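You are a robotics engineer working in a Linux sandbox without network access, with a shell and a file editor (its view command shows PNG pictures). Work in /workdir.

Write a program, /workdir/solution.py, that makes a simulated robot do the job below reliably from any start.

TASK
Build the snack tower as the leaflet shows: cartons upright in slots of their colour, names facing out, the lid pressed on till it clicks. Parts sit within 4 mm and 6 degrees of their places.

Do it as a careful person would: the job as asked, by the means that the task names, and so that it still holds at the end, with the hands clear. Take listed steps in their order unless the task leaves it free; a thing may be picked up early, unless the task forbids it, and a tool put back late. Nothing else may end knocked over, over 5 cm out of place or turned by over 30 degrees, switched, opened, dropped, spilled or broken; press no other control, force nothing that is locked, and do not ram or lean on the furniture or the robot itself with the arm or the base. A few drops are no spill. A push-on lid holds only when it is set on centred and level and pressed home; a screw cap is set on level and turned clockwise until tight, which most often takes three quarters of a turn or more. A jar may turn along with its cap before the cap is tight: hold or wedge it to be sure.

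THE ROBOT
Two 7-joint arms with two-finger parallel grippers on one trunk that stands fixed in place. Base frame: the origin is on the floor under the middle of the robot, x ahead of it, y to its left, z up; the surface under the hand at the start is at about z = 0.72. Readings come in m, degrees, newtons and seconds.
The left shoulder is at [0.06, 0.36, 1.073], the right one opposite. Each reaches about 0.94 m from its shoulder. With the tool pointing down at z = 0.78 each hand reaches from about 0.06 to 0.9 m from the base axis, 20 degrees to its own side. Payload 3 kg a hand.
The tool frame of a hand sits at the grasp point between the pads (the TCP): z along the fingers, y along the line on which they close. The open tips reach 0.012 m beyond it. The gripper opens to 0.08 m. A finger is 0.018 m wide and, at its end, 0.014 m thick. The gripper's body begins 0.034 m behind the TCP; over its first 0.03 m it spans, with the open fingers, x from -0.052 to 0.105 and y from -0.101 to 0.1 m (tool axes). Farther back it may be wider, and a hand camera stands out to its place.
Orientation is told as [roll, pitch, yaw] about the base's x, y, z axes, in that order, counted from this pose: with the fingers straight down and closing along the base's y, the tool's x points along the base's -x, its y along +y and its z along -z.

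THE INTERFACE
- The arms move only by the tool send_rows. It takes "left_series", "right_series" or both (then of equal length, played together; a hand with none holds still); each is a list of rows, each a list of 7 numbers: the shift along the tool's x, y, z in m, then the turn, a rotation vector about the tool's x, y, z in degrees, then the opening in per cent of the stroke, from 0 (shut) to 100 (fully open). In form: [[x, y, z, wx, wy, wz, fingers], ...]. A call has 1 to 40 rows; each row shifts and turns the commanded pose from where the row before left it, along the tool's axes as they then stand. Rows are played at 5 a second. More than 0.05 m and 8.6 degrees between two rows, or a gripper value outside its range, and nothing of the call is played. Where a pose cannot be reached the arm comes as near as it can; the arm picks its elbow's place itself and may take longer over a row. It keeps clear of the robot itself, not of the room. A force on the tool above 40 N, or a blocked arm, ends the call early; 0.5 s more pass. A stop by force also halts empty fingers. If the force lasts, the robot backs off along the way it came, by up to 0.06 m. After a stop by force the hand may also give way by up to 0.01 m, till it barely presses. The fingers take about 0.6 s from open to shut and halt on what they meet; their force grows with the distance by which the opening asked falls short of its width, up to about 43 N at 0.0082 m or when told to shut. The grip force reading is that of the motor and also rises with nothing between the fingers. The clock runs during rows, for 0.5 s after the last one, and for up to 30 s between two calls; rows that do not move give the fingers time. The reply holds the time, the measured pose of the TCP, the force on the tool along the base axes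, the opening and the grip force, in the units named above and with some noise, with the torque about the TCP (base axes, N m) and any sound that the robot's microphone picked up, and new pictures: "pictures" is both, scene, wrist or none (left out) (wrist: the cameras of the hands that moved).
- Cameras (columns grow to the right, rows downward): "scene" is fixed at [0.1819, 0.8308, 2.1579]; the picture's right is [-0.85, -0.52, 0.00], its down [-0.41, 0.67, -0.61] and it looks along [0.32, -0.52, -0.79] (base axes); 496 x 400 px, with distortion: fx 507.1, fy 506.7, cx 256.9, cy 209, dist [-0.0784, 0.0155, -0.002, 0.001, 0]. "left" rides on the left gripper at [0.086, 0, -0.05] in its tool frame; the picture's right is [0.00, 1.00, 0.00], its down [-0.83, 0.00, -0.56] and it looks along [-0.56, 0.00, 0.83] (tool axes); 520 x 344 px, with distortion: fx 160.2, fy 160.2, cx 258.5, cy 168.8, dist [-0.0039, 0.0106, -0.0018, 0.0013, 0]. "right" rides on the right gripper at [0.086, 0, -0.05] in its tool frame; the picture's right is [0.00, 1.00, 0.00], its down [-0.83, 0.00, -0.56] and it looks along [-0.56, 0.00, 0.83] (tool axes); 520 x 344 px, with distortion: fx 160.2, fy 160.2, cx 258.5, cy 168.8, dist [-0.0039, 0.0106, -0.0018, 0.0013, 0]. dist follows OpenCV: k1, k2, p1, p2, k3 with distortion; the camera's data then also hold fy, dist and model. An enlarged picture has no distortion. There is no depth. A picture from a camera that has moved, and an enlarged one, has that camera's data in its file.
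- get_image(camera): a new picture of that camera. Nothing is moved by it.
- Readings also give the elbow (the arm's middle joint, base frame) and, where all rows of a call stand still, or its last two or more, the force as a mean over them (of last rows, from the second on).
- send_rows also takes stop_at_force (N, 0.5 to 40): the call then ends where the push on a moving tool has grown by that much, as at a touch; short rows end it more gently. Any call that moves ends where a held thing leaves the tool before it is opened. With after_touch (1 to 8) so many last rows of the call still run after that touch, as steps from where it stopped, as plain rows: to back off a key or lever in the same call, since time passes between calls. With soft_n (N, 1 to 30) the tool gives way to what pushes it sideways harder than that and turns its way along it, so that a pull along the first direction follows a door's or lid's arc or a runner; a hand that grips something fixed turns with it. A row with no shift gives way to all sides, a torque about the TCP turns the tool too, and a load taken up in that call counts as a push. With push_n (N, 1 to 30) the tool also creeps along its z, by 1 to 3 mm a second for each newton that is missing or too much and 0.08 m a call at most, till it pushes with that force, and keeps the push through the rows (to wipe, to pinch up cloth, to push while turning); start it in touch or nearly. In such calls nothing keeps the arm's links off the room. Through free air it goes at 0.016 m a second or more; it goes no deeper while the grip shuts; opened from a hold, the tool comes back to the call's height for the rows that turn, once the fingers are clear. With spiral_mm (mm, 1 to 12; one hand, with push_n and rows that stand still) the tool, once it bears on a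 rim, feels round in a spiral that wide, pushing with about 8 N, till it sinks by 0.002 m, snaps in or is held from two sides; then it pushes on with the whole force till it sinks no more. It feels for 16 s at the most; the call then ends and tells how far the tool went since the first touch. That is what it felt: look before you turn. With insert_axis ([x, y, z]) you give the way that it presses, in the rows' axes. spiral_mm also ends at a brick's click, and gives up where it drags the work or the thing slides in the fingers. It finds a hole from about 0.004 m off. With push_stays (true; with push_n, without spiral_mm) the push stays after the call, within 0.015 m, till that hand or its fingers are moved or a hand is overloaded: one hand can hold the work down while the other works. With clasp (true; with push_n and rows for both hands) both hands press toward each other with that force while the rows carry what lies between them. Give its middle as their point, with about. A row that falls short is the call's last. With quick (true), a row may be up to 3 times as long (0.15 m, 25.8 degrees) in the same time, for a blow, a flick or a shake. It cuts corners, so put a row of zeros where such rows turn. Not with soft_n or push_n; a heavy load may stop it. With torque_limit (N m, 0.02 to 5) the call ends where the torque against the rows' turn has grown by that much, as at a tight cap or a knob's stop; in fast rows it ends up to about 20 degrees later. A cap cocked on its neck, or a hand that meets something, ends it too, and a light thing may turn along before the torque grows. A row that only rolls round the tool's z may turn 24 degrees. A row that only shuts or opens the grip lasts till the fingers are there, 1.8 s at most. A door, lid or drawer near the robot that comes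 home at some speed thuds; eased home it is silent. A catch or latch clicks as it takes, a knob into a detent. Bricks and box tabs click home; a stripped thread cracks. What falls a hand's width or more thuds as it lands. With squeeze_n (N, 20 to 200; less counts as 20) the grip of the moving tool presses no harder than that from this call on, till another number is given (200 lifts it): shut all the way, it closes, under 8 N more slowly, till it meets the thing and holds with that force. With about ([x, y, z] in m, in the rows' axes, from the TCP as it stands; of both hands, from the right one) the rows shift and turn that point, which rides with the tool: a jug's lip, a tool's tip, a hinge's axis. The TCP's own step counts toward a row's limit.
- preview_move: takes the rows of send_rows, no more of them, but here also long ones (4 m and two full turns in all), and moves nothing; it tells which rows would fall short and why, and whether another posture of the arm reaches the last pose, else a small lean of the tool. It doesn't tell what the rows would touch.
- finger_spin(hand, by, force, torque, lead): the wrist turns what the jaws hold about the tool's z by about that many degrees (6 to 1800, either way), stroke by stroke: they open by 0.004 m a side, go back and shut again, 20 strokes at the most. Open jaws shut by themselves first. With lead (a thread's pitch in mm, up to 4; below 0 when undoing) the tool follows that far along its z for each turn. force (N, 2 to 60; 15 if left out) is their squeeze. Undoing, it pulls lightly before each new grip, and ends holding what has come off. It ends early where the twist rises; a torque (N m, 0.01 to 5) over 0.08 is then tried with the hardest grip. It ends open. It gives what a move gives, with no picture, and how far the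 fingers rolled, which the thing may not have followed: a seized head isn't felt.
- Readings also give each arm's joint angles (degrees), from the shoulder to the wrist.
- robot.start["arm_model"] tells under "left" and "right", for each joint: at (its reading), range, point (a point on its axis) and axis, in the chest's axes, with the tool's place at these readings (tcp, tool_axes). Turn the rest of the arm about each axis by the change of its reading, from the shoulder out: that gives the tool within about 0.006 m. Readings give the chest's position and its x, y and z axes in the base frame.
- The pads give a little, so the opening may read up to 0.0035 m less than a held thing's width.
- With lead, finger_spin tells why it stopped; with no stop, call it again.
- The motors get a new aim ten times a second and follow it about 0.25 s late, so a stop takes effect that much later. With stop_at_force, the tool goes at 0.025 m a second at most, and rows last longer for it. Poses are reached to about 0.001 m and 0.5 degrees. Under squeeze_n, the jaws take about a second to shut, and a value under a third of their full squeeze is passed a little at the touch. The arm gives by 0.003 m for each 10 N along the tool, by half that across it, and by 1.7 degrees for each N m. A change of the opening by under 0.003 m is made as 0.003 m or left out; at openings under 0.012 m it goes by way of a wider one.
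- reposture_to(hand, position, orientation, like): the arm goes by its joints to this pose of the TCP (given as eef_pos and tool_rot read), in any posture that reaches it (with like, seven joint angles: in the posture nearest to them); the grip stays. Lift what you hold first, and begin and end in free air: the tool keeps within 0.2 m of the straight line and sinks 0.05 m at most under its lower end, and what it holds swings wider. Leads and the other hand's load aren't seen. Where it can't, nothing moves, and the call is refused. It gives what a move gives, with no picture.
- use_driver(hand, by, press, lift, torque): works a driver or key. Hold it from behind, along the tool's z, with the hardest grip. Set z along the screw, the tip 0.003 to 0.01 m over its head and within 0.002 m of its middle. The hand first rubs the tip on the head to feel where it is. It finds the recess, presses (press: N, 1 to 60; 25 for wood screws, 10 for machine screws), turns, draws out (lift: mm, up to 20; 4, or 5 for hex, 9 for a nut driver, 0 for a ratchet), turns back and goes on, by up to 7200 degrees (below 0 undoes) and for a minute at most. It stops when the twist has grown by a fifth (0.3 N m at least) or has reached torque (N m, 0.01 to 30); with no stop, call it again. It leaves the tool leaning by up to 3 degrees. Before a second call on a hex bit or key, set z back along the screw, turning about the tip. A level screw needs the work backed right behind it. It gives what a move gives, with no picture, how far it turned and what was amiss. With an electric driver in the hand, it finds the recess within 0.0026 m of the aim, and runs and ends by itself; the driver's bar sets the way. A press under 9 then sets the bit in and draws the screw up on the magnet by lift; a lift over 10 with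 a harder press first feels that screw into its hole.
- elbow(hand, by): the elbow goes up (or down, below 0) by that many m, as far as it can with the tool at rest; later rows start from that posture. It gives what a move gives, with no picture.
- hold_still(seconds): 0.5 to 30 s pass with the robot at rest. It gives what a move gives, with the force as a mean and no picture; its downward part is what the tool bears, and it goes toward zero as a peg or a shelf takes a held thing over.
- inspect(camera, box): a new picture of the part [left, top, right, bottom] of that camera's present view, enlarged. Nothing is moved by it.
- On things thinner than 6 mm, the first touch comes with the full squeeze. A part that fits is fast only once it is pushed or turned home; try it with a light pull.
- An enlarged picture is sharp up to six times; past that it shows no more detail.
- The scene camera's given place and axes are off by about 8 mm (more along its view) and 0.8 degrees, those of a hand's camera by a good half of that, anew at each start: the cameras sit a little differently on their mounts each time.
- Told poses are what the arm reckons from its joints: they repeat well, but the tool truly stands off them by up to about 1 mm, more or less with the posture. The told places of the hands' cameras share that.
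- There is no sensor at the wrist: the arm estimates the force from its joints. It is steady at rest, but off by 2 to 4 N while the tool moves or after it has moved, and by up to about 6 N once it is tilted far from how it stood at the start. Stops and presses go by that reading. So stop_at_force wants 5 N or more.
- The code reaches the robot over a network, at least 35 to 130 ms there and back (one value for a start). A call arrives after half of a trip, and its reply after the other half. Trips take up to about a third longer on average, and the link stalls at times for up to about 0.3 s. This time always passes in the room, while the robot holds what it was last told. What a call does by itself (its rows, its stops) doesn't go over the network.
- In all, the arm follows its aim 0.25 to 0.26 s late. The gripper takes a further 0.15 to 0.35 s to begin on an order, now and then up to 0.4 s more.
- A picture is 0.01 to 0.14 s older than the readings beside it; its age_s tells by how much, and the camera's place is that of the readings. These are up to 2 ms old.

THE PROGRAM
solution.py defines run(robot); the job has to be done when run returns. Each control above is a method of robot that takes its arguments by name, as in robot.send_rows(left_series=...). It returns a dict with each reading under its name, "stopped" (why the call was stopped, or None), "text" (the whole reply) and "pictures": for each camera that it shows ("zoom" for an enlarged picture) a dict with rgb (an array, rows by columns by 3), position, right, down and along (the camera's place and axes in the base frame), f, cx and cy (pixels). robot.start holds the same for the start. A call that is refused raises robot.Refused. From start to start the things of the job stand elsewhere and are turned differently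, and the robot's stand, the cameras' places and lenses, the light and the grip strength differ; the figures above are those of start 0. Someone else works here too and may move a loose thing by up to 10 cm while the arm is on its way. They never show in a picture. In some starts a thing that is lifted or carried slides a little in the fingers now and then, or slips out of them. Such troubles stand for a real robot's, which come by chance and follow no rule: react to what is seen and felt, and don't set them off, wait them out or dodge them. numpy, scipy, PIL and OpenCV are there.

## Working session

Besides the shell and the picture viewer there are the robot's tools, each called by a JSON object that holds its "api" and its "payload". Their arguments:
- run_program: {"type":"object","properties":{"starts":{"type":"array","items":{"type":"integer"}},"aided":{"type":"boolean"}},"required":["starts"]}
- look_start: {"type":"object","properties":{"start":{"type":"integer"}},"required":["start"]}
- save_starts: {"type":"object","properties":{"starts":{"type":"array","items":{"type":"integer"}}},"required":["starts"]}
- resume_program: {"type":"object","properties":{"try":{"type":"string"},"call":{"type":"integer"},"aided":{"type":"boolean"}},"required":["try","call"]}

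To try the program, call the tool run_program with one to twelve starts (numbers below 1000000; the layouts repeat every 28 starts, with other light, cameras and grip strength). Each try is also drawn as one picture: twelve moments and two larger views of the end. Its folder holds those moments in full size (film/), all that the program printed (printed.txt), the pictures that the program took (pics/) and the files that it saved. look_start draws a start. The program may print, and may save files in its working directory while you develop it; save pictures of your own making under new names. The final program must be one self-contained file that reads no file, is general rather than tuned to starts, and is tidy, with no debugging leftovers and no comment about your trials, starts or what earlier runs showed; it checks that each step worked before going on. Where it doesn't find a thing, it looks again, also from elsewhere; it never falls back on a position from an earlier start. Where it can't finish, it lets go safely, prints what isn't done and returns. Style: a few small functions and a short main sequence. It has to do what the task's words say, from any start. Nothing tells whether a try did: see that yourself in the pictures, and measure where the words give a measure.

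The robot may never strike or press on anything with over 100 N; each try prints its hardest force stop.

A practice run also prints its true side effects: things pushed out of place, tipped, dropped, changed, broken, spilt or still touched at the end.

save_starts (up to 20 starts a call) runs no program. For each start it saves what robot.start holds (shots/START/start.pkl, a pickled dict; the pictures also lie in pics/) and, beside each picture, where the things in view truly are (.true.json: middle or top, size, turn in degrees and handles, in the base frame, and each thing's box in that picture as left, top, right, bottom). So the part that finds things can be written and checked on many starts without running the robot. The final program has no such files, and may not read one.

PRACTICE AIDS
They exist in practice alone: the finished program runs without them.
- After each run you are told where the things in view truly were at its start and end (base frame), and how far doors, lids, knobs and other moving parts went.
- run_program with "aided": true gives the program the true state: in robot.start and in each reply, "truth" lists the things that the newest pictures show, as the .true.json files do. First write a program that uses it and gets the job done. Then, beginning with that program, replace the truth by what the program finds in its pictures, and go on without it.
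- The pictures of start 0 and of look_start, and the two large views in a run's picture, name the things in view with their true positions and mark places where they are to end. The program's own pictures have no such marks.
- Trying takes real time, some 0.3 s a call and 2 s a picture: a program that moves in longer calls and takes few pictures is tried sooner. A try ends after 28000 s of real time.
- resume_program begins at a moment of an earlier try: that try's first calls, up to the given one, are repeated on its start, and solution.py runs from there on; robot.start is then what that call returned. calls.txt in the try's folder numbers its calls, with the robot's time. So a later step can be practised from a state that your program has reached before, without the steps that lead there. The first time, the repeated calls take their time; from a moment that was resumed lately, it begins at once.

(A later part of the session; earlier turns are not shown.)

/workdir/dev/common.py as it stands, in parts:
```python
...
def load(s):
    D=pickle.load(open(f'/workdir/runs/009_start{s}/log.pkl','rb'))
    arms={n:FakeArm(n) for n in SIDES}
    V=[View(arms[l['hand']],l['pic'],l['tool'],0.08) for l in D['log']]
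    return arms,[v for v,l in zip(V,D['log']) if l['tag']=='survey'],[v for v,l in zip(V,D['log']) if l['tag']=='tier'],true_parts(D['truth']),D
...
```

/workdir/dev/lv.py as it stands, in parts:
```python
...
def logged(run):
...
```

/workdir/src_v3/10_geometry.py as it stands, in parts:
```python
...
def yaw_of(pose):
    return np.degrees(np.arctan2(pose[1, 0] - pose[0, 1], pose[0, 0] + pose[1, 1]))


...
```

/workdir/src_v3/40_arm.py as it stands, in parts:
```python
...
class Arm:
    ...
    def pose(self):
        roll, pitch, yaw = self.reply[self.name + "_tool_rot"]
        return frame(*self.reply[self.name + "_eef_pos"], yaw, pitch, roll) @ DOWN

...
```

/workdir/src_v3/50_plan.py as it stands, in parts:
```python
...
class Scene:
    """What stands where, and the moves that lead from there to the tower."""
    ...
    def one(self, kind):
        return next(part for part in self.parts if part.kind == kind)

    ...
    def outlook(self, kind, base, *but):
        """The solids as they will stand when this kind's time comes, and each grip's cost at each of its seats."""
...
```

```bash
cd /workdir && grep -E "take|slide_tier|RAISED|MOVED" runs/033_start87/log.txt | head -24 | cut -c1-200; grep -E "take|slide_tier|RAISED|MOVED" runs/025_start31/log.txt | head -12 | cut -c1-200; cat dev/lv.py; cat dev/plan_test.py
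```

```text
  73.1 take yellow cost 0.2 side -1 tilt 0 w20 (0.5769 0.1236 0.7200 y-69.4 t0.0) -> 2 (0.7013 -0.0595 0.7260 y-123.1 t0.0) call 31
 119.2 take yellow cost 1.9 side -1 tilt 30 w52 (0.5991 -0.1097 0.7200 y37.9 t0.0) -> 0 (0.7522 -0.1596 0.7260 y-3.0 t0.0) call 48
 143.7 take yellow cost 3.1 side 1 tilt 10 w52 (0.8023 0.0486 0.7200 y-63.1 t0.0) -> None (0.7350 0.1050 0.7200 y60.0 t0.0) call 64
 175.2 take yellow cost 2.9 side 1 tilt 30 w20 (0.7339 0.1041 0.7200 y60.5 t0.0) -> 1 (0.8138 -0.0653 0.7260 y116.9 t0.0) call 79
 200.5 take green cost 0.1 side -1 tilt 0 w20 (0.6492 0.1027 0.7200 y67.7 t0.0) -> 1 (0.7599 -0.0304 0.7260 y176.9 t0.0) call 95
 238.4 take green cost 1.5 side -1 tilt 20 w20 (0.5838 0.0497 0.7200 y101.4 t0.0) -> 2 (0.6977 -0.1244 0.7260 y-63.1 t0.0) call 113
 277.2 take green cost 13.1 side 1 tilt 30 w52 (0.8947 0.1019 0.7200 y62.7 t0.0) -> None (0.8250 0.1050 0.7200 y0.0 t0.0) call 134
 305.2 take green cost 10.2 side 1 tilt 10 w20 (0.8249 0.1066 0.7200 y-0.4 t0.0) -> None (0.8250 0.1050 0.7200 y0.0 t0.0) call 147
 322.6 take green cost 10.2 side 1 tilt 10 w20 (0.8244 0.1043 0.7200 y-0.3 t0.0) -> None (0.8250 0.1050 0.7200 y0.0 t0.0) call 159
 337.7 take green cost 10.2 side 1 tilt 10 w20 (0.8254 0.1038 0.7200 y-0.3 t0.0) -> None (0.8250 0.1050 0.7200 y0.0 t0.0) call 171
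 352.1 take green cost 10.2 side 1 tilt 10 w20 (0.8268 0.1048 0.7200 y-3.6 t0.0) -> None (0.8250 0.1050 0.7200 y0.0 t0.0) call 183
 367.0 take green cost 10.2 side 1 tilt 10 w20 (0.8246 0.1051 0.7200 y-3.5 t0.0) -> None (0.8250 0.1050 0.7200 y0.0 t0.0) call 195
 381.9 take green cost 10.2 side 1 tilt 10 w20 (0.8252 0.1053 0.7200 y-0.2 t0.0) -> None (0.8250 0.1050 0.7200 y0.0 t0.0) call 207
 396.5 take green cost 10.2 side 1 tilt 10 w20 (0.8244 0.1043 0.7200 y-0.2 t0.0) -> None (0.8250 0.1050 0.7200 y0.0 t0.0) call 219
 411.6 take green cost 10.2 side 1 tilt 10 w20 (0.8256 0.1051 0.7200 y-3.7 t0.0) -> None (0.8250 0.1050 0.7200 y0.0 t0.0) call 231
 426.6 take green cost 10.2 side 1 tilt 10 w20 (0.8252 0.1051 0.7200 y-0.1 t0.0) -> None (0.8250 0.1050 0.7200 y0.0 t0.0) call 243
 441.5 take green cost 10.2 side 1 tilt 10 w20 (0.8246 0.1050 0.7200 y-3.5 t0.0) -> None (0.8250 0.1050 0.7200 y0.0 t0.0) call 255
 456.3 take green cost 10.2 side 1 tilt 10 w20 (0.8256 0.1052 0.7200 y-3.6 t0.0) -> None (0.8250 0.1050 0.7200 y0.0 t0.0) call 267
 470.6 take green cost 10.2 side 1 tilt 10 w20 (0.8257 0.1056 0.7200 y-3.3 t0.0) -> None (0.8250 0.1050 0.7200 y0.0 t0.0) call 279
 484.9 take green cost 10.2 side 1 tilt 10 w20 (0.8256 0.1042 0.7200 y0.1 t0.0) -> None (0.8250 0.1050 0.7200 y0.0 t0.0) call 291
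 499.9 take green cost 10.2 side 1 tilt 10 w20 (0.8261 0.1046 0.7200 y-3.8 t0.0) -> None (0.8250 0.1050 0.7200 y0.0 t0.0) call 303
 515.4 take green cost 10.2 side 1 tilt 10 w20 (0.8251 0.1072 0.7200 y-0.4 t0.0) -> None (0.8250 0.1050 0.7200 y0.0 t0.0) call 316
 532.9 take green cost 10.2 side 1 tilt 10 w20 (0.8250 0.1050 0.7200 y0.0 t0.0) -> None (0.8250 0.1050 0.7200 y0.0 t0.0) call 330
 539.2 RAISED Surprise the green is not where it was
  76.9 take yellow cost 0.2 side -1 tilt 0 w20 (0.5767 0.1236 0.7200 y-69.1 t0.0) -> 0 (0.7526 -0.1596 0.7260 y-3.0 t0.0) call 34
 118.5 take yellow cost 0.2 side 1 tilt 10 w20 (0.8022 0.0489 0.7200 y-63.0 t0.0) -> 2 (0.7013 -0.0592 0.7260 y-123.0 t0.0) call 51
 153.9 take yellow cost 1.0 side -1 tilt 10 w52 (0.5994 -0.1096 0.7200 y38.0 t0.0) -> 1 (0.8139 -0.0658 0.7260 y117.0 t0.0) call 68
 190.9 take green cost 0.1 side -1 tilt 0 w20 (0.5835 0.0495 0.7200 y101.7 t0.0) -> 1 (0.7600 -0.0296 0.7260 y177.0 t0.0) call 87
 219.5 take green cost 0.1 side -1 tilt 0 w20 (0.6490 0.1027 0.7200 y67.7 t0.0) -> 0 (0.8107 -0.1302 0.7260 y57.0 t0.0) call 105
 245.8 take green cost 3.1 side 1 tilt 30 w52 (0.8946 0.1021 0.7200 y62.6 t0.0) -> None (0.6000 0.0450 0.7200 y-90.0 t0.0) call 121
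 279.6 take green cost 0.0 side -1 tilt 0 w20 (0.5994 0.0450 0.7200 y-89.6 t0.0) -> 2 (0.6983 -0.1242 0.7260 y-63.0 t0.0) call 136
 316.2 take column cost 0.2 side -1 tilt 10 w36 (0.6094 -0.1904 0.7200 y72.6 t0.0) -> 0 (0.7561 -0.0943 0.7260 y-3.0 t0.0) call 153
 346.4 take small tier cost 0.0 side -1 tilt 0 w26 (0.7908 -0.4099 0.7200 y74.8 t0.0) -> 0 (0.7560 -0.0942 0.8160 y-3.0 t0.0) call 175
 371.1 take purple cost 0.0 side -1 tilt 0 w38 (0.7419 -0.2528 0.7200 y-25.6 t0.0) -> 0 (0.7540 -0.1334 0.8220 y-4.3 t0.0) call 191
 394.0 take purple cost 0.0 side -1 tilt 0 w38 (0.8097 -0.2974 0.7200 y-165.5 t0.0) -> 2 (0.7593 -0.0558 0.8220 y175.7 t0.0) call 207
 418.4 take purple cost 0.7 side -1 tilt 0 w38 (0.8075 -0.2415 0.7200 y-22.6 t0.0) -> 1 (0.7952 -0.0974 0.8220 y85.7 t0.0) call 223
# load logged views
from common import *
def logged(run):
    D=pickle.load(open(f'/workdir/runs/{run}/log.pkl','rb'))
    arms={n:FakeArm(n) for n in SIDES}
    for n in arms: arms[n].mount=D['mount'][n];arms[n].grey=D['grey'][n]
    V=[]
    for v in D['views']:
        t=v['told'];rgb=cv2.imdecode(v['rgb'],1)
        pic=dict(rgb=rgb,f=v['focal'],cx=v['middle'][0],cy=v['middle'][1],position=t[:3,3],right=t[:3,0],down=t[:3,1],along=t[:3,2])
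        w=View(arms[v['arm']],pic,v['tool'],v['gap']);w.tool=v['tool'];w.gap=v['gap'];w.truth=v['truth'];w.call=v['call']
        w.parts=[]
        for k,p,s in v['parts']:
            q=Part(k,p);q.seat=s;w.parts.append(q)
        V.append(w)
    return V
if __name__=='__main__':
    V=logged(sys.argv[1]);sc=float(sys.argv[2]);ims=[]
    for i in sys.argv[3:]:
        v=V[int(i)];im=overlay(v,v.parts,sc);cv2.putText(im,i,(5,20),0,.7,(255,0,0),2);ims.append(im)
    n=1 if len(ims)==1 else 2
    while len(ims)%n: ims.append(ims[0]*0)
    cv2.imwrite('/workdir/o.png',np.vstack([np.hstack(ims[i:i+n]) for i in range(0,len(ims),n)]))
exec(open('/workdir/dev/common.py').read())
W=pickle.load(open('dev/worlds.pkl','rb'))
def say(m):
    t=np.degrees(np.arccos(-m.grip.hold[2,2]));sk=wrap(yaw_of(m.grip.hold@DOWN),90) if m.part.kind in CARTONS else 0
    return '%s%s%s:%s%.0f%s/%.1f'%(m.part.kind[0],'>' if m.seat is not None else '-ASIDE',m.seat if m.seat is not None else '','l' if m.grip.side>0 else 'r',t,'s%.0f'%sk if abs(sk)>3 else '',m.cost)
def sim(parts):
    t=time.time();sc=Scene(parts);o=[];tier=sc.one('large tier')
    m,hit=sc.tier_move()
    o.append('x%.3f y%.3f yaw%.0f now %.1f'%(*tier.pose[:2,3],yaw_of(tier.pose),sc.hardship(tier.pose)))
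    if m.part:
        o.append('DRAG %s %.0f c%.1f then %.1f'%(((m.end-tier.pose)[:2,3]*1000).round(),wrap(yaw_of(m.end)-yaw_of(tier.pose)),m.cost,sc.hardship(m.end)))
        for p in hit:
            a=sc.aside(p,None,m.end,keep_clear=tier.solids())
            if a.cost==np.inf: o.append('FAIL hit');break
            p.pose=a.end;o.append(say(a))
        tier.pose=m.end
    o.append('(%.0fs)'%(time.time()-t))
    for k in STEPS:
        for n in range(12):
            if not sc.open_seats(k): break
            m=sc.rescue(k)
            if m: o.append('RESCUE')
            m=m or sc.next_move(k)
            if m.cost==np.inf: return o+['FAIL',k]
            m.part.pose,m.part.seat=m.end if m.seat is None or k=='topper' else sc.open_seats(k)[m.seat],m.seat
            if m.seat is None or m.cost>2.5 or k=='topper': o.append(say(m)+(' flip%d'%abs(wrap(yaw_of(m.end)-yaw_of(tier.pose)))) * (k=='topper'))
        else: return o+['FAIL LOOP',k]
    return o+['(%.0fs)'%(time.time()-t)]
if __name__=='__main__':
  for s in map(int,sys.argv[1:]):
    print(s,*sim([Part(k,p) for k,p in W[s]]),flush=True)
```

View /workdir/runs/033_start87/film.png

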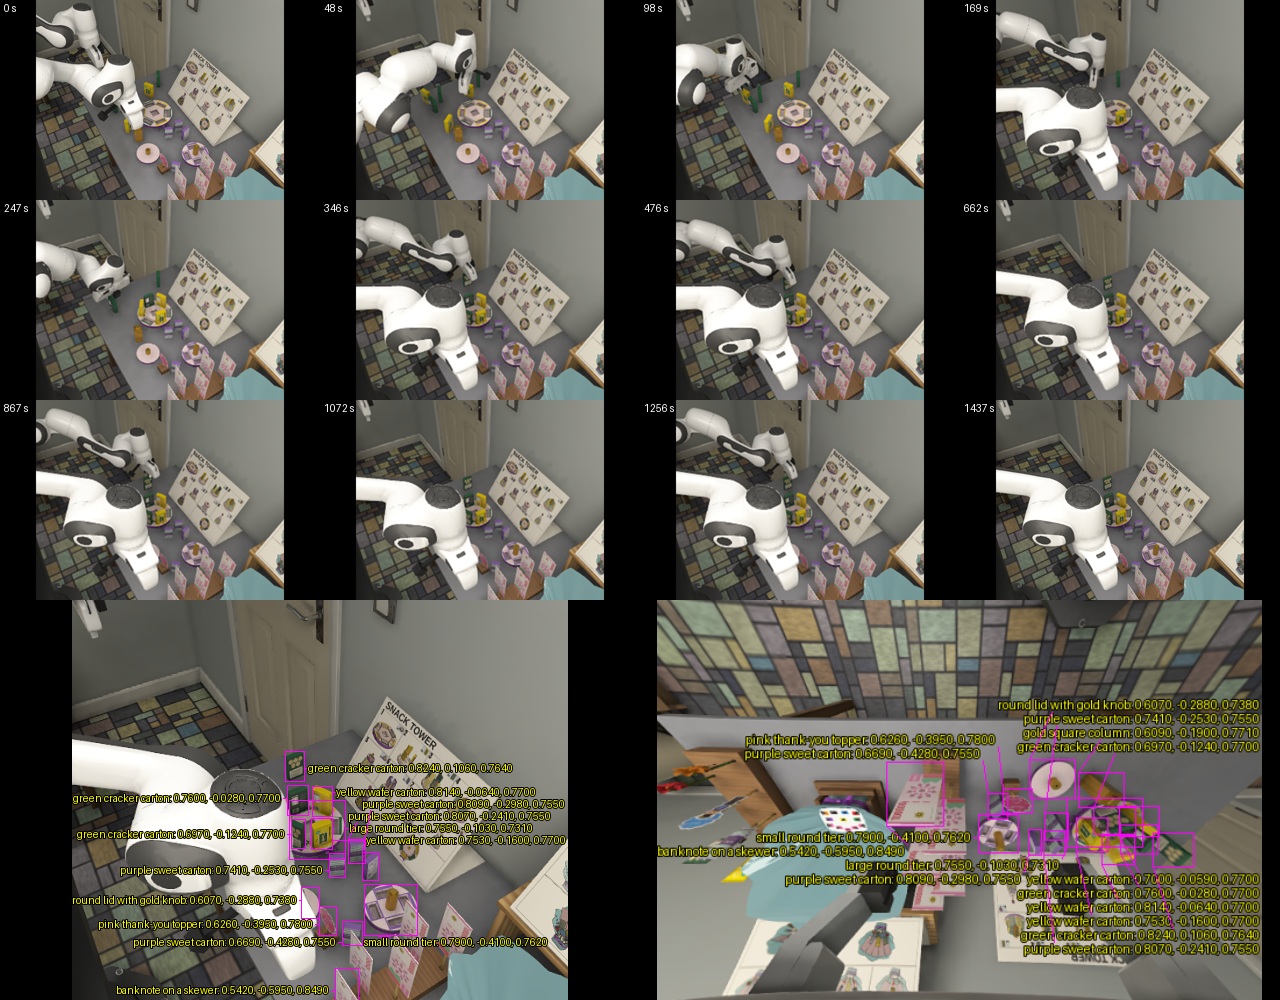

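```bash
cd /workdir && cat dev/common.py | head -30; cat > dev/t_plan.py <<'EOF'
from lv import *
V=logged(sys.argv[1]);v=V[int(sys.argv[2])]
sc=Scene(v.parts)
for p in sc.parts: print(p.kind,p.seat,p.pose[:3,3].round(3),round(yaw_of(p.pose)))
base=sc.one('large tier').pose
kind=sys.argv[3]
solids,give=sc.outlook(kind,base)
print(give.min(1))
for p in sc.parts:
    if p.seat is None and p.kind!='large tier':
        print(p.kind,sc.outlook(kind,base,p)[1].min(1))
EOF
cd dev && OMP_NUM_THREADS=1 python3 t_plan.py 033_start87 37 green; OMP_NUM_THREADS=1 python3 t_plan.py 025_start31 30 green | head -24
```

```text
import pickle,glob,sys,time
for f in sorted(glob.glob('/workdir/src/[1-5]*.py')): exec(compile(open(f).read(),f,'exec'))
KIND={'large':'large tier','yellow':'yellow','green':'green','gold':'column','small':'small tier','purple':'purple','round':'lid','pink':'topper'}
STARTS=[1,2,3,5,6,7,8,9,10,11,12,13]
class FakeArm:
    def __init__(s,n): s.name=n;s.mount=np.eye(4);s.side=SIDES[n];s.grey=np.ones(3)
def true_parts(T):
    P=[]
    for t in T:
        k=KIND.get(t['name'].split()[0])
        if not k: continue
        p=frame(*t['centre'][:2],t['centre'][2]-t['size'][2]/2 if t['centre'][2]>0.775 else TABLE,t['yaw'])
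        if k=='large tier': p=p@frame(y=0.009)
        P.append(Part(k,p))
    return P
def load(s):
    D=pickle.load(open(f'/workdir/runs/009_start{s}/log.pkl','rb'))
    arms={n:FakeArm(n) for n in SIDES}
    V=[View(arms[l['hand']],l['pic'],l['tool'],0.08) for l in D['log']]
    return arms,[v for v,l in zip(V,D['log']) if l['tag']=='survey'],[v for v,l in zip(V,D['log']) if l['tag']=='tier'],true_parts(D['truth']),D
def overlay(view,parts,scale=2,others=None):
    im=cv2.resize(view.rgb[...,::-1].astype(np.uint8),None,fx=scale,fy=scale,interpolation=cv2.INTER_CUBIC)
    for p in parts:
        if p.kind=='leaflet': continue
        S=apply(p.pose,outline(p,(inv(p.pose)@view.camera())[:3,3])[0][:,0])
        S=S[view.shows(S,solids_of(parts) if others is None else others+p.solids())]
        for u in view.project(S): cv2.circle(im,tuple(np.round((u+.5)*scale-.5).astype(int)),1,(0,0,255),-1)
    return im
COL={'yellow':(0,200,255),'green':(0,140,0),'purple':(200,60,160),'column':(0,120,180),'topper':(150,100,255),'rack':(0,0,255)}
def draw(parts,scale=620,label=''):
large tier None [ 0.756 -0.095  0.72 ] -3
leaflet None [ 0.465 -0.426  0.72 ] -90
rack None [ 0.665 -0.579  0.72 ] 0
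small tier None [ 0.79 -0.41  0.72] 75
lid None [ 0.608 -0.288  0.72 ] 1
yellow 0 [ 0.752 -0.16   0.726] -3
yellow 1 [ 0.813 -0.065  0.726] 117
yellow 2 [ 0.701 -0.06   0.726] -123
column None [ 0.609 -0.191  0.72 ] 72
green None [0.895 0.102 0.72 ] 63
green 2 [ 0.698 -0.124  0.726] -63
green 1 [ 0.759 -0.03   0.726] 177
purple None [ 0.67 -0.43  0.72] -46
purple None [ 0.807 -0.242  0.72 ] -22
purple None [ 0.809 -0.298  0.72 ] -166
purple None [ 0.742 -0.253  0.72 ] -26
topper None [ 0.626 -0.396  0.726] -88
stand None [ 0.626 -0.396  0.72 ] -88
[       inf 0.         0.24108825]
leaflet [0. 0. 0.]
rack [       inf 0.         0.24108825]
small tier [       inf 0.         0.24108825]
lid [       inf 0.         0.24108825]
column [       inf 0.         0.24108825]
green [       inf 0.         0.24108825]
purple [       inf 0.         0.24108825]
purple [       inf 0.         0.24108825]
purple [       inf 0.         0.24108825]
purple [       inf 0.         0.24108825]
topper [       inf 0.         0.24108825]
stand [       inf 0.         0.24108825]
large tier None [ 0.756 -0.095  0.72 ] -3
leaflet None [ 0.9   -0.222  0.72 ] -90
rack None [ 0.666 -0.572  0.72 ] 0
small tier None [ 0.791 -0.41   0.72 ] 75
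lid None [ 0.608 -0.288  0.72 ] 2
yellow 1 [ 0.814 -0.065  0.726] 117
yellow 2 [ 0.702 -0.059  0.726] -123
yellow 0 [ 0.753 -0.16   0.726] -3
column None [ 0.609 -0.19   0.72 ] 73
green None [0.649 0.103 0.72 ] 68
green 1 [ 0.76  -0.03   0.726] 177
green None [0.895 0.102 0.72 ] 63
purple None [ 0.742 -0.253  0.72 ] -26
purple None [ 0.808 -0.241  0.72 ] -23
purple None [ 0.81  -0.297  0.72 ] -165
purple None [ 0.67  -0.429  0.72 ] -46
topper None [ 0.627 -0.395  0.726] 91
stand None [ 0.627 -0.395  0.72 ] 91
[0. 0. 0.]
leaflet [0. 0. 0.]
rack [0. 0. 0.]
small tier [0. 0. 0.]
lid [0. 0. 0.]
column [0. 0. 0.]
```

```bash
cd /workdir && cat src/25_find.py
```

```text
# ---------------------------------------------------------------- finding

CELL = 0.003
AREA = np.stack(np.meshgrid(np.arange(0.3, 1.14, CELL), np.arange(-0.72, 0.52, CELL), [TABLE], indexing="ij"), -1)[:, :, 0]


def patch(width, depth, y=0.0, yaws=(0,)):
    return [(frame(yaw=yaw) @ frame(y=y), (width, depth, -1, 1)) for yaw in yaws]


MARKS = {  # how many there are, the turns to try, and patches of colour with their heights
    "large tier": (1, range(0, 120, 5), [("white", 0.022, patch(0.184, None)),
                                         ("yellow", 0.022, patch(0.06, 0.008, -0.082, (0, 120, 240))),
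                                         ("green", 0.022, patch(0.06, 0.008, -0.082, (60, 180, 300)))]),
    "leaflet": (1, range(-120, -59, 2), [("white", 0.003, patch(0.41, 0.03, 0.012))]),
    "rack": (1, range(-20, 21, 2), [("wood", 0.034, patch(0.28, 0.085))]),
    "small tier": (1, range(0, 90, 5), [("white", 0.022, patch(0.124, None)),
                                        ("purple", 0.022, patch(0.047, 0.008, -0.054, (0, 90, 180, 270)))]),
    "lid": (1, [0], [("white", 0.012, patch(0.108, None)), ("yellow", 0.03, patch(0.024, None))]),
    "yellow": (3, range(0, 180, 6), [("yellow", 0.088, patch(0.052, 0.020))]),
    "column": (1, range(0, 90, 6), [("yellow", 0.085, patch(0.036, 0.036)), ("yellow", 0.102, patch(0.022, 0.022))]),
    "green": (3, range(0, 180, 6), [("green", 0.088, patch(0.052, 0.020))]),
    "purple": (4, range(0, 180, 6), [("purple", 0.070, patch(0.038, 0.016))]),
    "topper": (1, range(-180, 0, 6), [("pink", 0.084, patch(0.056, 0.007))]),
}
LEAST_SCORE = {"large tier": 0.05, "small tier": 0.12, "lid": 0.2, "column": 0.25}


def colour_of(kind):
    return MARKS[kind][2][0][0]


def table_grey(views):
    middle = AREA[80:180:3, 140:300:3]
    return np.median(np.vstack([view.sample(view.project(middle))[view.shows(middle)] for view in views]), 0)


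def votes(views, colour, height, solids):
    """For each cell of the table at this height: how well the views agree that it has the colour."""
    points = AREA + height * UP
    yes, count = 0, 0.6
    for view in views:
        seen = cv2.resize(np.float32(view.shows(points[1::3, 1::3], solids)), points.shape[1::-1])
        yes, count = yes + seen * view.sample(view.project(points), view.mask(colour)), count + seen
    return (yes / count) ** 2


def stencil(patches, yaw, open_back):
    """Weights that add up the inside of the patches and take off their surroundings."""
    reach = int(max(np.hypot(*pose[:2, 3]) + np.hypot(w, d or 0) / 2 for pose, (w, d, _, _) in patches) / CELL) + 5
    steps = np.arange(-reach, reach + 1) * CELL
    cells = apply(frame(yaw=-yaw), np.stack(np.meshgrid(steps, steps, [0], indexing="ij"), -1)[:, :, 0])
    gap = distance(cells, patches)
    inside = np.clip(0.5 - gap / CELL, 0, 1)
    around = (gap > 0.002) & (gap < 0.011) & (cells[..., 1] < (0.02 if open_back else 1))
    return np.float32(inside / inside.sum() - around / around.sum())


def candidates(views, kind, count, known, yaws, marks):
    """The likeliest places of things with these marks, away from the known solids, with their scores."""
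    scores = np.zeros((len(yaws), *AREA.shape[:2]))
    for colour, height, patches in marks:
        agreed = votes(views, colour, height, known)
        scores += [cv2.filter2D(agreed, -1, stencil(patches, yaw, kind == "leaflet") / len(marks)) for yaw in yaws]
    best = scores.max(0) * (distance(AREA + 0.015 * UP, known) > 0.007)
    for _ in range(count):
        cell = np.unravel_index(best.argmax(), best.shape)
        part = Part(kind, frame(*AREA[cell], yaws[scores[:, cell[0], cell[1]].argmax()]))
        yield part, best[cell]
        best = best * (distance(AREA + 0.015 * UP, part.solids()) > 0.012)


def coloured(views, points, colour, solids):
    """How much of what the views show of these points has the colour; NaN if they show too little."""
    values = np.concatenate([view.sample(view.project(points), view.mask(colour))[view.shows(points, solids)]
                             for view in views])
    return values.mean() if len(values) > 5 else np.nan


def match(views, part, others, slack=ON_TABLE, scope=0.003):
    """Fits a part, and tells how well its edges, and the colour of a box, bear the result out."""
    share = fit(views, part, others, slack, scope)
    if part.kind in CARTONS or part.kind in BOXES and part.seat is None:
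        width, depth, _, height = SHAPES[part.kind][0]
        plain, enough = product(np.linspace(-0.42, 0.42, 7), np.linspace(-0.35, 0.35, 4), [1]), 0.4
        if part.fallen():
            plain, enough = product(np.linspace(-0.5, 0.5, 6), (-0.2, 0.2), np.linspace(0, 1, 8)), 0.2
        points = apply(part.pose, np.array(list(plain)) * [width, depth, height])
        share *= np.fmin(coloured(views, points, colour_of(part.kind), others + part.solids()) / enough, 1)
    return share


def find(views, kind, count, known, least=0.52):
    """Up to so many standing things of a kind that both colours and edges bear out."""
    found = []
    for part, score in candidates(views, kind, count + 2, known, *MARKS[kind][1:]):
        part.pose = raised(part.pose, 0.006 * (kind == "topper"))
        if len(found) < count and score > LEAST_SCORE.get(kind, 0.3) and (
                kind == "leaflet" or match(views, part, known + solids_of(found), scope=0.004) > least):
            found.append(part)
    return found


def rests(kind):
    """The ways in which a box may lie: its turn about its axis, the patch that it covers, and how high that is."""
    width, depth, _, height = SHAPES[kind][0]
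    return [(0, patch(width, height), depth), (90, patch(depth, height), width)]


def laid(kind, place, turn, top, lean=0):
    """The pose of a box that lies, or leans, with its middle over the place."""
    middle = SHAPES[kind][0][3] / 2
    return place @ frame(z=top / 2 + middle * np.sin(np.radians(lean)), roll=90 - lean) @ frame(z=-middle, yaw=turn)


def find_fallen(views, kind, known, ground):
    """A list of the one lying or leaning box of a kind, on or near the ground, that the views bear out best."""
    best, found = 0.72, []
    for turn, covered, top in rests(kind):
        marks = [(colour, 0.8 * top, covered) for colour in (colour_of(kind), "white", "vivid")]
        spots = [spot.pose for spot, score in candidates(views, kind, 6, known, range(0, 180, 10), marks)
                 if score > 0.05 and cv2.pointPolygonTest(ground, tuple(spot.pose[:2, 3]), True) > -0.12]
        for spot, lean, yaw in product(spots[:3], (0, 15, 35), (-10, 0, 10, 170, 180, 190)):
            part, slack = Part(kind, laid(kind, spot @ frame(yaw=yaw), turn, top, lean)), TUMBLED if lean else ON_TABLE
            if fit(views, part, known, slack, 0.01, raised(spot, top)) > 0.75 * best:
                if (share := match(views, part, known, slack) - 0.05 * (lean > 0)) > best:
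                    best, found = share, [part]
    return found


def complete(views, parts, least=0.52):
    """Adds the things that the list lacks as far as the views show them; names the kinds still missing."""
    missing = []
    for kind, (count, _, _) in MARKS.items():
        if lacking := count - sum(part.kind == kind for part in parts):
            found = find(views, kind, lacking, solids_of(parts), least)
            parts += found
            missing += [kind] * (lacking - len(found))
    return missing


def face_bow(views, tier, others):
    """Turns the large tier's frame to the one of its yellow slots that has the bow."""
    bow = np.array([(x, -0.099, z) for x in (-0.02, -0.012, 0, 0.012, 0.02) for z in (0.008, 0.012, 0.016)])
    tier.pose = max((tier.pose @ frame(yaw=yaw) for yaw in (0, 120, 240)),
                    key=lambda pose: np.fmax(coloured(views, apply(pose, bow), "purple", others + tier.solids()[:1]), 0))


NAME_SIDE = {  # a colour channel, a spot that is lighter on the name's side than a second one, an offset
    "yellow": (0, (0.15, 0.32, 0.70, 0.80), (0.50, 0.62, 0.38, 0.68), 0.0),
    "green": (0, (0.60, 0.85, 0.62, 0.82), (0.12, 0.20, 0.37, 0.46), 0.1),
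    "purple": (1, (0.17, 0.37, 0.70, 0.80), (0.15, 0.40, 0.39, 0.48), 0.14),
}
TOP_END = {  # the like for either side when it is the right way up
    "yellow": (2, (0.12, 0.25, 0.17, 0.23), (0.75, 0.88, 0.77, 0.83), 0.0),
    "green": (0, (0.28, 0.38, 0.445, 0.48), (0.62, 0.72, 0.52, 0.555), 0.0),
    "purple": (1, (0.1, 0.32, 0.41, 0.445), (0.68, 0.9, 0.555, 0.59), 0.0),
}


def contrasts(views, part, solids, channel, first, second, offset):
    """For a carton's front and back: how surely the views show the first spot lighter than the second."""
    width, depth, _, height = SHAPES[part.kind][0]
    spots = np.array([[((u - 0.5) * width, -depth / 2, (1 - v) * height) for u in np.linspace(*spot[:2], 6)
                       for v in np.linspace(*spot[2:], 4)] for spot in (first, second)])
    corners = np.array([[0, -depth / 2, height], [width, -depth / 2, height], [0, -depth / 2, 0]])
    evidence = np.zeros(2)
    for view, back in product(views, (0, 1)):
        pose = part.pose @ frame(yaw=180 * back)
        if view.shows(apply(pose, spots), solids).all():
            light, dark = np.log(view.sample(view.project(apply(pose, spots)))[..., channel].mean(1) + 18)
            area = abs(np.linalg.det(np.diff(view.project(apply(pose, corners)), axis=0)))
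            evidence[back] += np.clip(light - dark + offset, -0.4, 0.4) * np.clip(area / 400 - 0.25, 0, 2)
    return evidence


def read_print(views, part, solids):
    """Turns a carton's frame toward its name, or a fallen one's toward its top; tells whether that is known."""
    if part.fallen():
        evidence = contrasts(views, part, solids, *TOP_END[part.kind]).sum()
        flip = frame(z=SHAPES[part.kind][0][3], pitch=180)
    else:
        evidence = contrasts(views, part, solids, *NAME_SIDE[part.kind]) @ [1, -1]
        flip = frame(yaw=180)
    if abs(evidence) > (0.6 if part.read else 0.3):
        part.pose, part.read = part.pose @ flip if evidence < 0 else part.pose, True
    return part.read
```

```bash
cd /workdir && cat > dev/t_leaf.py <<'EOF'
from common import *
import os
out={}
for f in sorted(glob.glob('/workdir/runs/*/log.pkl')):
    r=f.split('/')[-2]
    if int(r[:3])<19: continue
    try: D=pickle.load(open(f,'rb'))
    except Exception: continue
    if 'views' not in D: continue
    P=[v['parts'] for v in D['views'] if v['parts']]
    if not P: continue
    P=P[0];d={k:p for k,p,s in P}
    if 'leaflet' not in d: continue
    out.setdefault(int(r.split('start')[1])%28,[]).append('%s tier(%.2f %.2f) leaf(%.3f %.3f %.0f) rack(%.3f %.3f %.0f)'%(r,*d['large tier'][:2,3],*d['leaflet'][:2,3],yaw_of(d['leaflet']),*d['rack'][:2,3],yaw_of(d['rack'])))
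for k in sorted(out):
    print(k);[print('  ',l) for l in out[k][-6:]]
EOF
cd dev && OMP_NUM_THREADS=1 python3 t_leaf.py
```

```text
0
   022_start0 tier(0.80 -0.07) leaf(0.942 -0.168 -88) rack(0.715 -0.522 0)
   025_start28 tier(0.81 -0.07) leaf(0.942 -0.168 -88) rack(0.715 -0.521 -0)
   026_start56 tier(0.80 -0.07) leaf(0.942 -0.171 -88) rack(0.714 -0.523 0)
   029_start56 tier(0.80 -0.07) leaf(0.942 -0.171 -88) rack(0.714 -0.523 0)
   032_start56 tier(0.80 -0.07) leaf(0.942 -0.180 -88) rack(0.714 -0.523 0)
   033_start84 tier(0.81 -0.07) leaf(0.945 -0.168 -88) rack(0.717 -0.521 -0)
1
   021_start29 tier(0.81 -0.02) leaf(0.951 -0.096 -92) rack(0.716 -0.470 -0)
   030_start57 tier(0.81 -0.02) leaf(0.951 -0.105 -90) rack(0.715 -0.472 0)
   031_start57 tier(0.81 -0.02) leaf(0.951 -0.105 -90) rack(0.715 -0.472 0)
   033_start85 tier(0.80 -0.02) leaf(0.951 -0.102 -92) rack(0.716 -0.472 -0)
2
   025_start30 tier(0.76 0.08) leaf(0.885 -0.024 -88) rack(0.665 -0.373 0)
   030_start58 tier(0.75 0.08) leaf(0.885 -0.027 -88) rack(0.664 -0.371 1)
   031_start58 tier(0.75 0.08) leaf(0.885 -0.030 -88) rack(0.664 -0.370 1)
   033_start86 tier(0.76 0.08) leaf(0.888 -0.024 -90) rack(0.665 -0.372 -0)
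3
   022_start3 tier(0.76 -0.10) leaf(0.900 -0.219 -92) rack(0.665 -0.571 0)
   025_start31 tier(0.76 -0.09) leaf(0.900 -0.222 -90) rack(0.666 -0.572 -0)
   026_start59 tier(0.76 -0.10) leaf(0.900 -0.213 -92) rack(0.665 -0.563 -5)
   032_start59 tier(0.76 -0.10) leaf(0.900 -0.213 -92) rack(0.665 -0.562 -6)
   033_start87 tier(0.75 -0.10) leaf(0.465 -0.426 -90) rack(0.665 -0.579 0)
4
   025_start32 tier(0.72 -0.04) leaf(0.837 -0.165 -92) rack(0.615 -0.520 -0)
   033_start88 tier(0.72 -0.04) leaf(0.831 -0.165 -90) rack(0.615 -0.523 0)
5
   025_start33 tier(0.70 -0.02) leaf(0.843 -0.153 -88) rack(0.615 -0.471 -0)
   030_start61 tier(0.70 -0.02) leaf(0.843 -0.153 -88) rack(0.615 -0.473 0)
   031_start61 tier(0.70 -0.02) leaf(0.843 -0.156 -88) rack(0.614 -0.473 -0)
   033_start89 tier(0.70 -0.02) leaf(0.843 -0.147 -88) rack(0.615 -0.470 0)
6
   025_start34 tier(0.77 -0.00) leaf(0.954 -0.120 -90) rack(0.716 -0.572 -0)
   030_start62 tier(0.77 -0.00) leaf(0.954 -0.117 -90) rack(0.716 -0.574 -0)
   033_start90 tier(0.77 -0.00) leaf(0.951 -0.120 -90) rack(0.716 -0.572 -0)
7
   021_start35 tier(0.71 -0.07) leaf(0.837 -0.120 -88) rack(0.616 -0.523 -0)
   030_start63 tier(0.70 -0.07) leaf(0.837 -0.120 -88) rack(0.614 -0.522 0)
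   031_start63 tier(0.70 -0.07) leaf(0.837 -0.120 -88) rack(0.614 -0.522 0)
   033_start91 tier(0.70 -0.07) leaf(0.834 -0.123 -86) rack(0.614 -0.521 0)
8
   025_start36 tier(0.81 -0.10) leaf(0.942 -0.189 -86) rack(0.714 -0.573 0)
   032_start64 tier(0.81 -0.10) leaf(0.945 -0.201 -86) rack(0.716 -0.570 -0)
   033_start92 tier(0.81 -0.10) leaf(0.945 -0.195 -86) rack(0.715 -0.573 -0)
9
   025_start37 tier(0.81 0.03) leaf(0.945 -0.051 -92) rack(0.715 -0.421 0)
   033_start93 tier(0.80 0.03) leaf(0.945 -0.051 -92) rack(0.714 -0.422 0)
10
   022_start10 tier(0.75 -0.07) leaf(0.894 -0.141 -88) rack(0.665 -0.573 -0)
   025_start38 tier(0.75 -0.07) leaf(0.894 -0.141 -88) rack(0.666 -0.571 -0)
   030_start66 tier(0.75 -0.07) leaf(0.894 -0.141 -88) rack(0.666 -0.575 -0)
   033_start94 tier(0.75 -0.07) leaf(0.894 -0.141 -88) rack(0.665 -0.571 0)
11
   025_start39 tier(0.75 0.03) leaf(0.882 -0.126 -88) rack(0.665 -0.422 0)
   032_start67 tier(0.76 0.03) leaf(0.882 -0.126 -88) rack(0.665 -0.421 -0)
   033_start95 tier(0.75 0.03) leaf(0.882 -0.129 -88) rack(0.665 -0.421 0)
12
   022_start12 tier(0.74 0.01) leaf(0.891 -0.108 -90) rack(0.663 -0.471 -0)
   025_start40 tier(0.74 0.01) leaf(0.894 -0.108 -90) rack(0.665 -0.470 -0)
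13
   025_start41 tier(0.75 -0.01) leaf(0.900 -0.129 -88) rack(0.665 -0.472 -0)
```

```bash
cd /workdir && cat src/20_vision.py; cat dev/sheet.py; cat dev/ed.py
```

```text
# ---------------------------------------------------------------- seeing

ON_TABLE = np.array([0.01, 0.01, 0, 0, 0, 0.2])  # how far a fit may shift (m) and turn (rad) a pose
LEANING = np.array([0.005, 0.005, 0, 0.015, 0.015, 0.2])
TUMBLED = np.array([0.008, 0.008, 0.008, 0.15, 0.15, 0.15])
MOUNT = np.array([0.005, 0.005, 0.01, 0.008, 0.008, 0.008])
PRINTED_FRAMES = {  # slots in a tier, the distances of their frames' edges from its middle, half their width
    "large tier": (6, (0.0486, 0.0516, 0.0786, 0.0854), 0.0315),
    "small tier": (4, (0.0246, 0.0276, 0.0505, 0.0576), 0.0245),
}


def hidden(eye, points, solids, skin=0.0004):
    """Whether a solid lies between the eye and each of the points."""
    covered = np.zeros(points.shape[:-1], bool)
    for pose, (width, depth, bottom, top) in solids:
        start, way = (eye - pose[:3, 3]) @ pose[:3, :3], (points - eye) @ pose[:3, :3] + 1e-12
        half = np.array([width, depth or width]) / 2 - skin
        low, high = (np.r_[-half, bottom + skin] - start) / way, (np.r_[half, top - skin] - start) / way
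        enter, leave = np.minimum(low, high).max(-1), np.maximum(low, high).min(-1)
        if not depth:
            a, b = (way[..., :2] ** 2).sum(-1), way[..., :2] @ start[:2]
            root = np.sqrt(np.maximum(b ** 2 - a * (start[:2] @ start[:2] - half[0] ** 2), 0))
            enter, leave = np.maximum(enter, (-b - root) / a), np.minimum(leave, (-b + root) / a)
        covered |= (enter < leave) & (enter < 1) & (leave > 0)
    return covered


class View:
    """An undistorted picture of a hand's camera."""

    def __init__(self, arm, picture, tool, gap):
        self.arm, self.rgb = arm, picture["rgb"].astype(np.float32)
        self.focal, self.middle = picture["f"], np.array([picture["cx"], picture["cy"]])
        self.told = frame(*picture["position"])
        self.told[:3, :3] = Rotation.from_matrix(
            np.column_stack([picture[axis] for axis in ("right", "down", "along")])).as_matrix()
        self.masks = {}
        self.hand = [(tool, (0.066, 0.21, -0.1, -0.031))] + [
            (tool @ frame(y=side * (gap / 2 + out)), shape) for side in (-1, 1) for out, shape in FINGER_BLOCKS]

    def camera(self):
        return self.told @ self.arm.mount

    def project(self, points):
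        local = apply(inv(self.camera()), points)
        return local[..., :2] / np.maximum(local[..., 2:], 1e-4) * self.focal + self.middle

    def shows(self, points, solids=()):
        pixels = self.project(points)
        inside = ((pixels > 2) & (pixels < np.array(self.rgb.shape[1::-1]) - 3)).all(-1)
        return inside & ~hidden(self.camera()[:3, 3], points, [*self.hand, *solids])

    def sample(self, pixels, image=None):
        image = self.rgb if image is None else image
        flat = pixels.reshape(len(pixels), -1, 2).astype(np.float32)
        values = cv2.remap(image, flat, None, cv2.INTER_LINEAR, borderMode=cv2.BORDER_REPLICATE)
        return values.reshape(pixels.shape[:-1] + image.shape[2:])

    def mask(self, colour):
        """Where the picture has this colour, judged against the grey of the table."""
        if colour not in self.masks:
            balanced = cv2.GaussianBlur(self.rgb / np.float32(self.arm.grey), (0, 0), 0.6)
            self.masks[colour] = np.float32(cv2.inRange(cv2.cvtColor(balanced, cv2.COLOR_RGB2HSV), *COLOURS[colour]) > 0)
        return self.masks[colour]


COLOURS = {  # least and greatest hue, saturation and brightness
    "yellow": ((36, 0.35, 0.5), (75, 1, 9)), "green": ((115, 0.14, 0.2), (165, 1, 9)),
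    "purple": ((245, 0.17, 0.25), (295, 1, 9)), "pink": ((320, 0.26, 0.6), (355, 1, 9)),
    "white": ((0, 0, 1.35), (360, 0.2, 9)), "wood": ((10, 0.25, 0.4), (38, 1, 9)),
    "vivid": ((0, 0.15, 0), (360, 1, 9)),
}
FINGER_BLOCKS = [(0.008, (0.021, 0.017, -0.012, 0.013)), (0.016, (0.026, 0.028, -0.024, -0.006)),
                 (0.026, (0.026, 0.034, -0.034, -0.018))]


def line(start, end, spacing=0.004):
    """Samples of an edge: pairs of points close behind each other."""
    start, way = np.array(start, float), np.subtract(end, start)
    count = max(int(np.linalg.norm(way) / spacing), 2)
    return start + ((np.arange(count) + 0.5)[:, None, None] / count + [[0], [0.001]]) * way


def ring(radius, height):
    angles = np.linspace(0, 2 * np.pi, int(radius * 900) + 16, endpoint=False)[:, None] + [0, 0.001]
    return np.stack([radius * np.cos(angles), radius * np.sin(angles), np.full_like(angles, height)], -1)


def white_edges(kind):
    """Borders of the white tops, each running with the white on its left."""
    if kind not in ("large tier", "small tier", "lid"):
        return []
    width, _, _, top = SHAPES[kind][0]
    count, radii, half = PRINTED_FRAMES.get(kind, (0, (0, 0), 0))
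    lines = [line((-x, -r, top), (x, -r, top), 0.006) for r, x in zip(radii, 0.85 * half * np.array([1, -1, 1, -1]))]
    lines += [line((half, 0.001 - radii[-1], top), (half, -radii[-2], top))[:, ::-1],
              line((-half, 0.001 - radii[-1], top), (-half, -radii[-2], top))]
    return [ring(width / 2, top)] + [apply(frame(yaw=360 * i / count), edge) for i in range(count) for edge in lines]


def outline(part, eye=np.ones(3)):
    """Samples of a part's edges in its frame, for an eye at that place, and which border on white."""
    edges = white_edges(part.kind)
    white = sum(map(len, edges))
    if part.kind == "topper":
        tip = nudge(np.r_[0, 0, 0.0022, np.cross(UP, unit(eye * [1, 1, 0])) * np.arccos(unit(eye)[2])])
        edges = [apply(frame(y=np.sign(eye[1]) * 0.0007, z=0.078, roll=90), ring(0.0287, 0)),
                 apply(tip, ring(0.0022, 0))]
    for width, depth, bottom, top in SHAPES[part.kind]:
        if depth:
            corners = np.array([(1, 1), (1, -1), (-1, -1), (-1, 1)]) * [width / 2, depth / 2]
            for a, b in zip(corners, np.roll(corners, 1, 0)):
                edges += [line((*a, top), (*b, top), 0.003), line((*a, bottom), (*b, bottom), 0.004)]
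        else:
            spread = np.arccos(min(width / 2 / np.hypot(*eye[:2]), 1))
            angles = np.arctan2(eye[1], eye[0]) + np.array([-spread, spread])
            corners = width / 2 * np.column_stack([np.cos(angles), np.sin(angles)])
            edges += [ring(width / 2, top)] * (0.01 < width < 0.1)
        edges += [line((*corner, bottom), (*corner, top), 0.006) for corner in corners]
    samples = np.concatenate(edges)
    return samples, np.arange(len(samples)) < white


def nearest_edges(view, samples, white, scope):
    """For each sample: its normal in the picture, and how far along it the likeliest edge lies."""
    pixels = view.project(samples)
    along = unit(pixels[:, 1] - pixels[:, 0])
    normal = along[:, ::-1] * [1, -1]
    steps = np.arange(-1, 1.001, 1 / (int(5 * scope.max()) + 6)) * (2.5 * scope.max() + 3)
    pitch = steps[1] - steps[0]
    colours = np.log(60 + view.sample(pixels[:, None, None, 0] + steps[:, None, None] * normal[:, None, None]
                                      + np.array([[-1.2], [0], [1.2]]) * along[:, None, None]).mean(2))
    slope, whiter = [gaussian_filter1d(c, 0.7 / pitch, axis=1, order=1) / pitch for c in (colours, colours.min(2))]
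    slope = np.where(white[:, None], 1.5 * whiter, np.linalg.norm(slope, axis=2))
    before, here, after = slope[:, :-2], slope[:, 1:-1], slope[:, 2:]
    shift = steps[1:-1] + pitch / 2 * (before - after) / np.minimum(before - 2 * here + after, -1e-9)
    score = (here >= before) * (here >= after) * np.sqrt(np.maximum(here - 0.018, 0))
    score = score * np.exp(-0.5 * (steps[1:-1] / scope[:, None]) ** 2)
    best = np.arange(len(samples)), score.argmax(1)
    return normal, np.where(score[best] > 0.003, shift[best], 99)


def fit(views, part, others, slack=ON_TABLE, scope=0.003, pivot=None, arms=(), give=0.0):
    """Moves the part about the pivot, and these arms' cameras, till its outline lies on the pictures' edges.

    The part may be squeezed by about `give` a side along the pivot's y.
    Returns the share of the outline that was found; NaN where too little of it is in view.
    """
    pivot = frame(*part.pose[:3, 3]) if pivot is None else pivot
    offset, mounts = inv(pivot) @ part.pose, [arm.mount for arm in arms]
    slack = np.concatenate([slack] + [MOUNT] * len(arms) + [[give]])
    change, share = np.zeros(len(slack)), 0
    for scope in np.r_[np.geomspace(scope, 0.0005, 7), 0.0004]:
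        rows, misses, scales = [], [], []
        for view in views:
            to_camera = inv(view.camera()) @ part.pose
            samples, white = outline(part, inv(to_camera)[:3, 3])
            seen = view.shows(apply(part.pose, samples[:, 0]), others + part.solids())
            if seen.any():
                samples = samples[seen]
                local, lever = apply(to_camera, samples[:, 0]), apply(offset, samples[:, 0])
                pixels = np.maximum(max(scope, give) * view.focal / local[:, 2], 0.8)
                normal, miss = nearest_edges(view, apply(part.pose, samples), white[seen], pixels)
                pull = np.c_[normal, -dot(normal, local[:, :2]) / local[:, 2:]] * view.focal / local[:, 2:]
                own = pull @ (to_camera @ inv(offset))[:3, :3]
                rows.append(np.hstack([own, np.cross(lever, own)] + [
                    np.c_[-pull, np.cross(pull, local)] * (arm is view.arm) for arm in arms
                ] + [own[:, 1:2] * lever[:, 1:2] / abs(lever[:, 1]).max()]))
                misses.append(miss)
                scales.append(pixels)
        if sum(map(len, rows)) < 15:
            return np.nan
        rows, miss, scale = np.vstack(rows) * slack, np.concatenate(misses), np.concatenate(scales)
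        step = np.zeros(len(slack))
        for _ in range(5):
            weighted = rows.T * (miss < 99) / (1.2 * scale ** 2 + 4 * (miss - rows @ step) ** 2)
            step = np.linalg.solve(weighted @ rows + np.eye(len(slack)), weighted @ miss - change)
        change[:-1] += step[:-1]
        share = np.mean(abs(miss - rows @ step) < 1.5 * scale)
        moves = [nudge(move) for move in (change * slack)[:-1].reshape(-1, 6)]
        part.pose = pivot @ moves[0] @ offset
        for arm, mount, move in zip(arms, mounts, moves[1:]):
            arm.mount = mount @ move
    return share


from lv import *
# sheet.py w cols run:view ...
w,n=int(sys.argv[1]),int(sys.argv[2]);C={};ims=[]
for a in sys.argv[3:]:
    r,i=a.split(':');V=C.get(r) or C.setdefault(r,logged(r));im=cv2.resize(V[int(i)].rgb[...,::-1].astype(np.uint8),(w,w*2//3),interpolation=cv2.INTER_AREA)
    cv2.putText(im,r[9:]+':'+i,(5,15),0,.5,(255,0,0),2);ims.append(im)
while len(ims)%n: ims.append(ims[0]*0)
cv2.imwrite('/workdir/o.png',np.vstack([np.hstack(ims[i:i+n]) for i in range(0,len(ims),n)]))
def sub(f,a,b):
    f='/workdir/'+f;s=open(f).read();assert s.count(a)==1,(f,a,s.count(a));open(f,'w').write(s.replace(a,b))
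def between(f,a,b,new):
    f='/workdir/'+f;s=open(f).read();i=s.index(a);j=s.index(b,i+1) if b else len(s);open(f,'w').write(s[:i]+new+s[j:])
G,V,F,R,A,P,J,T=['src/10_geometry.py','src/20_vision.py','src/25_find.py','src/30_reach.py','src/40_arm.py','src/50_plan.py','src/60_job.py','dev/trace.py']
```

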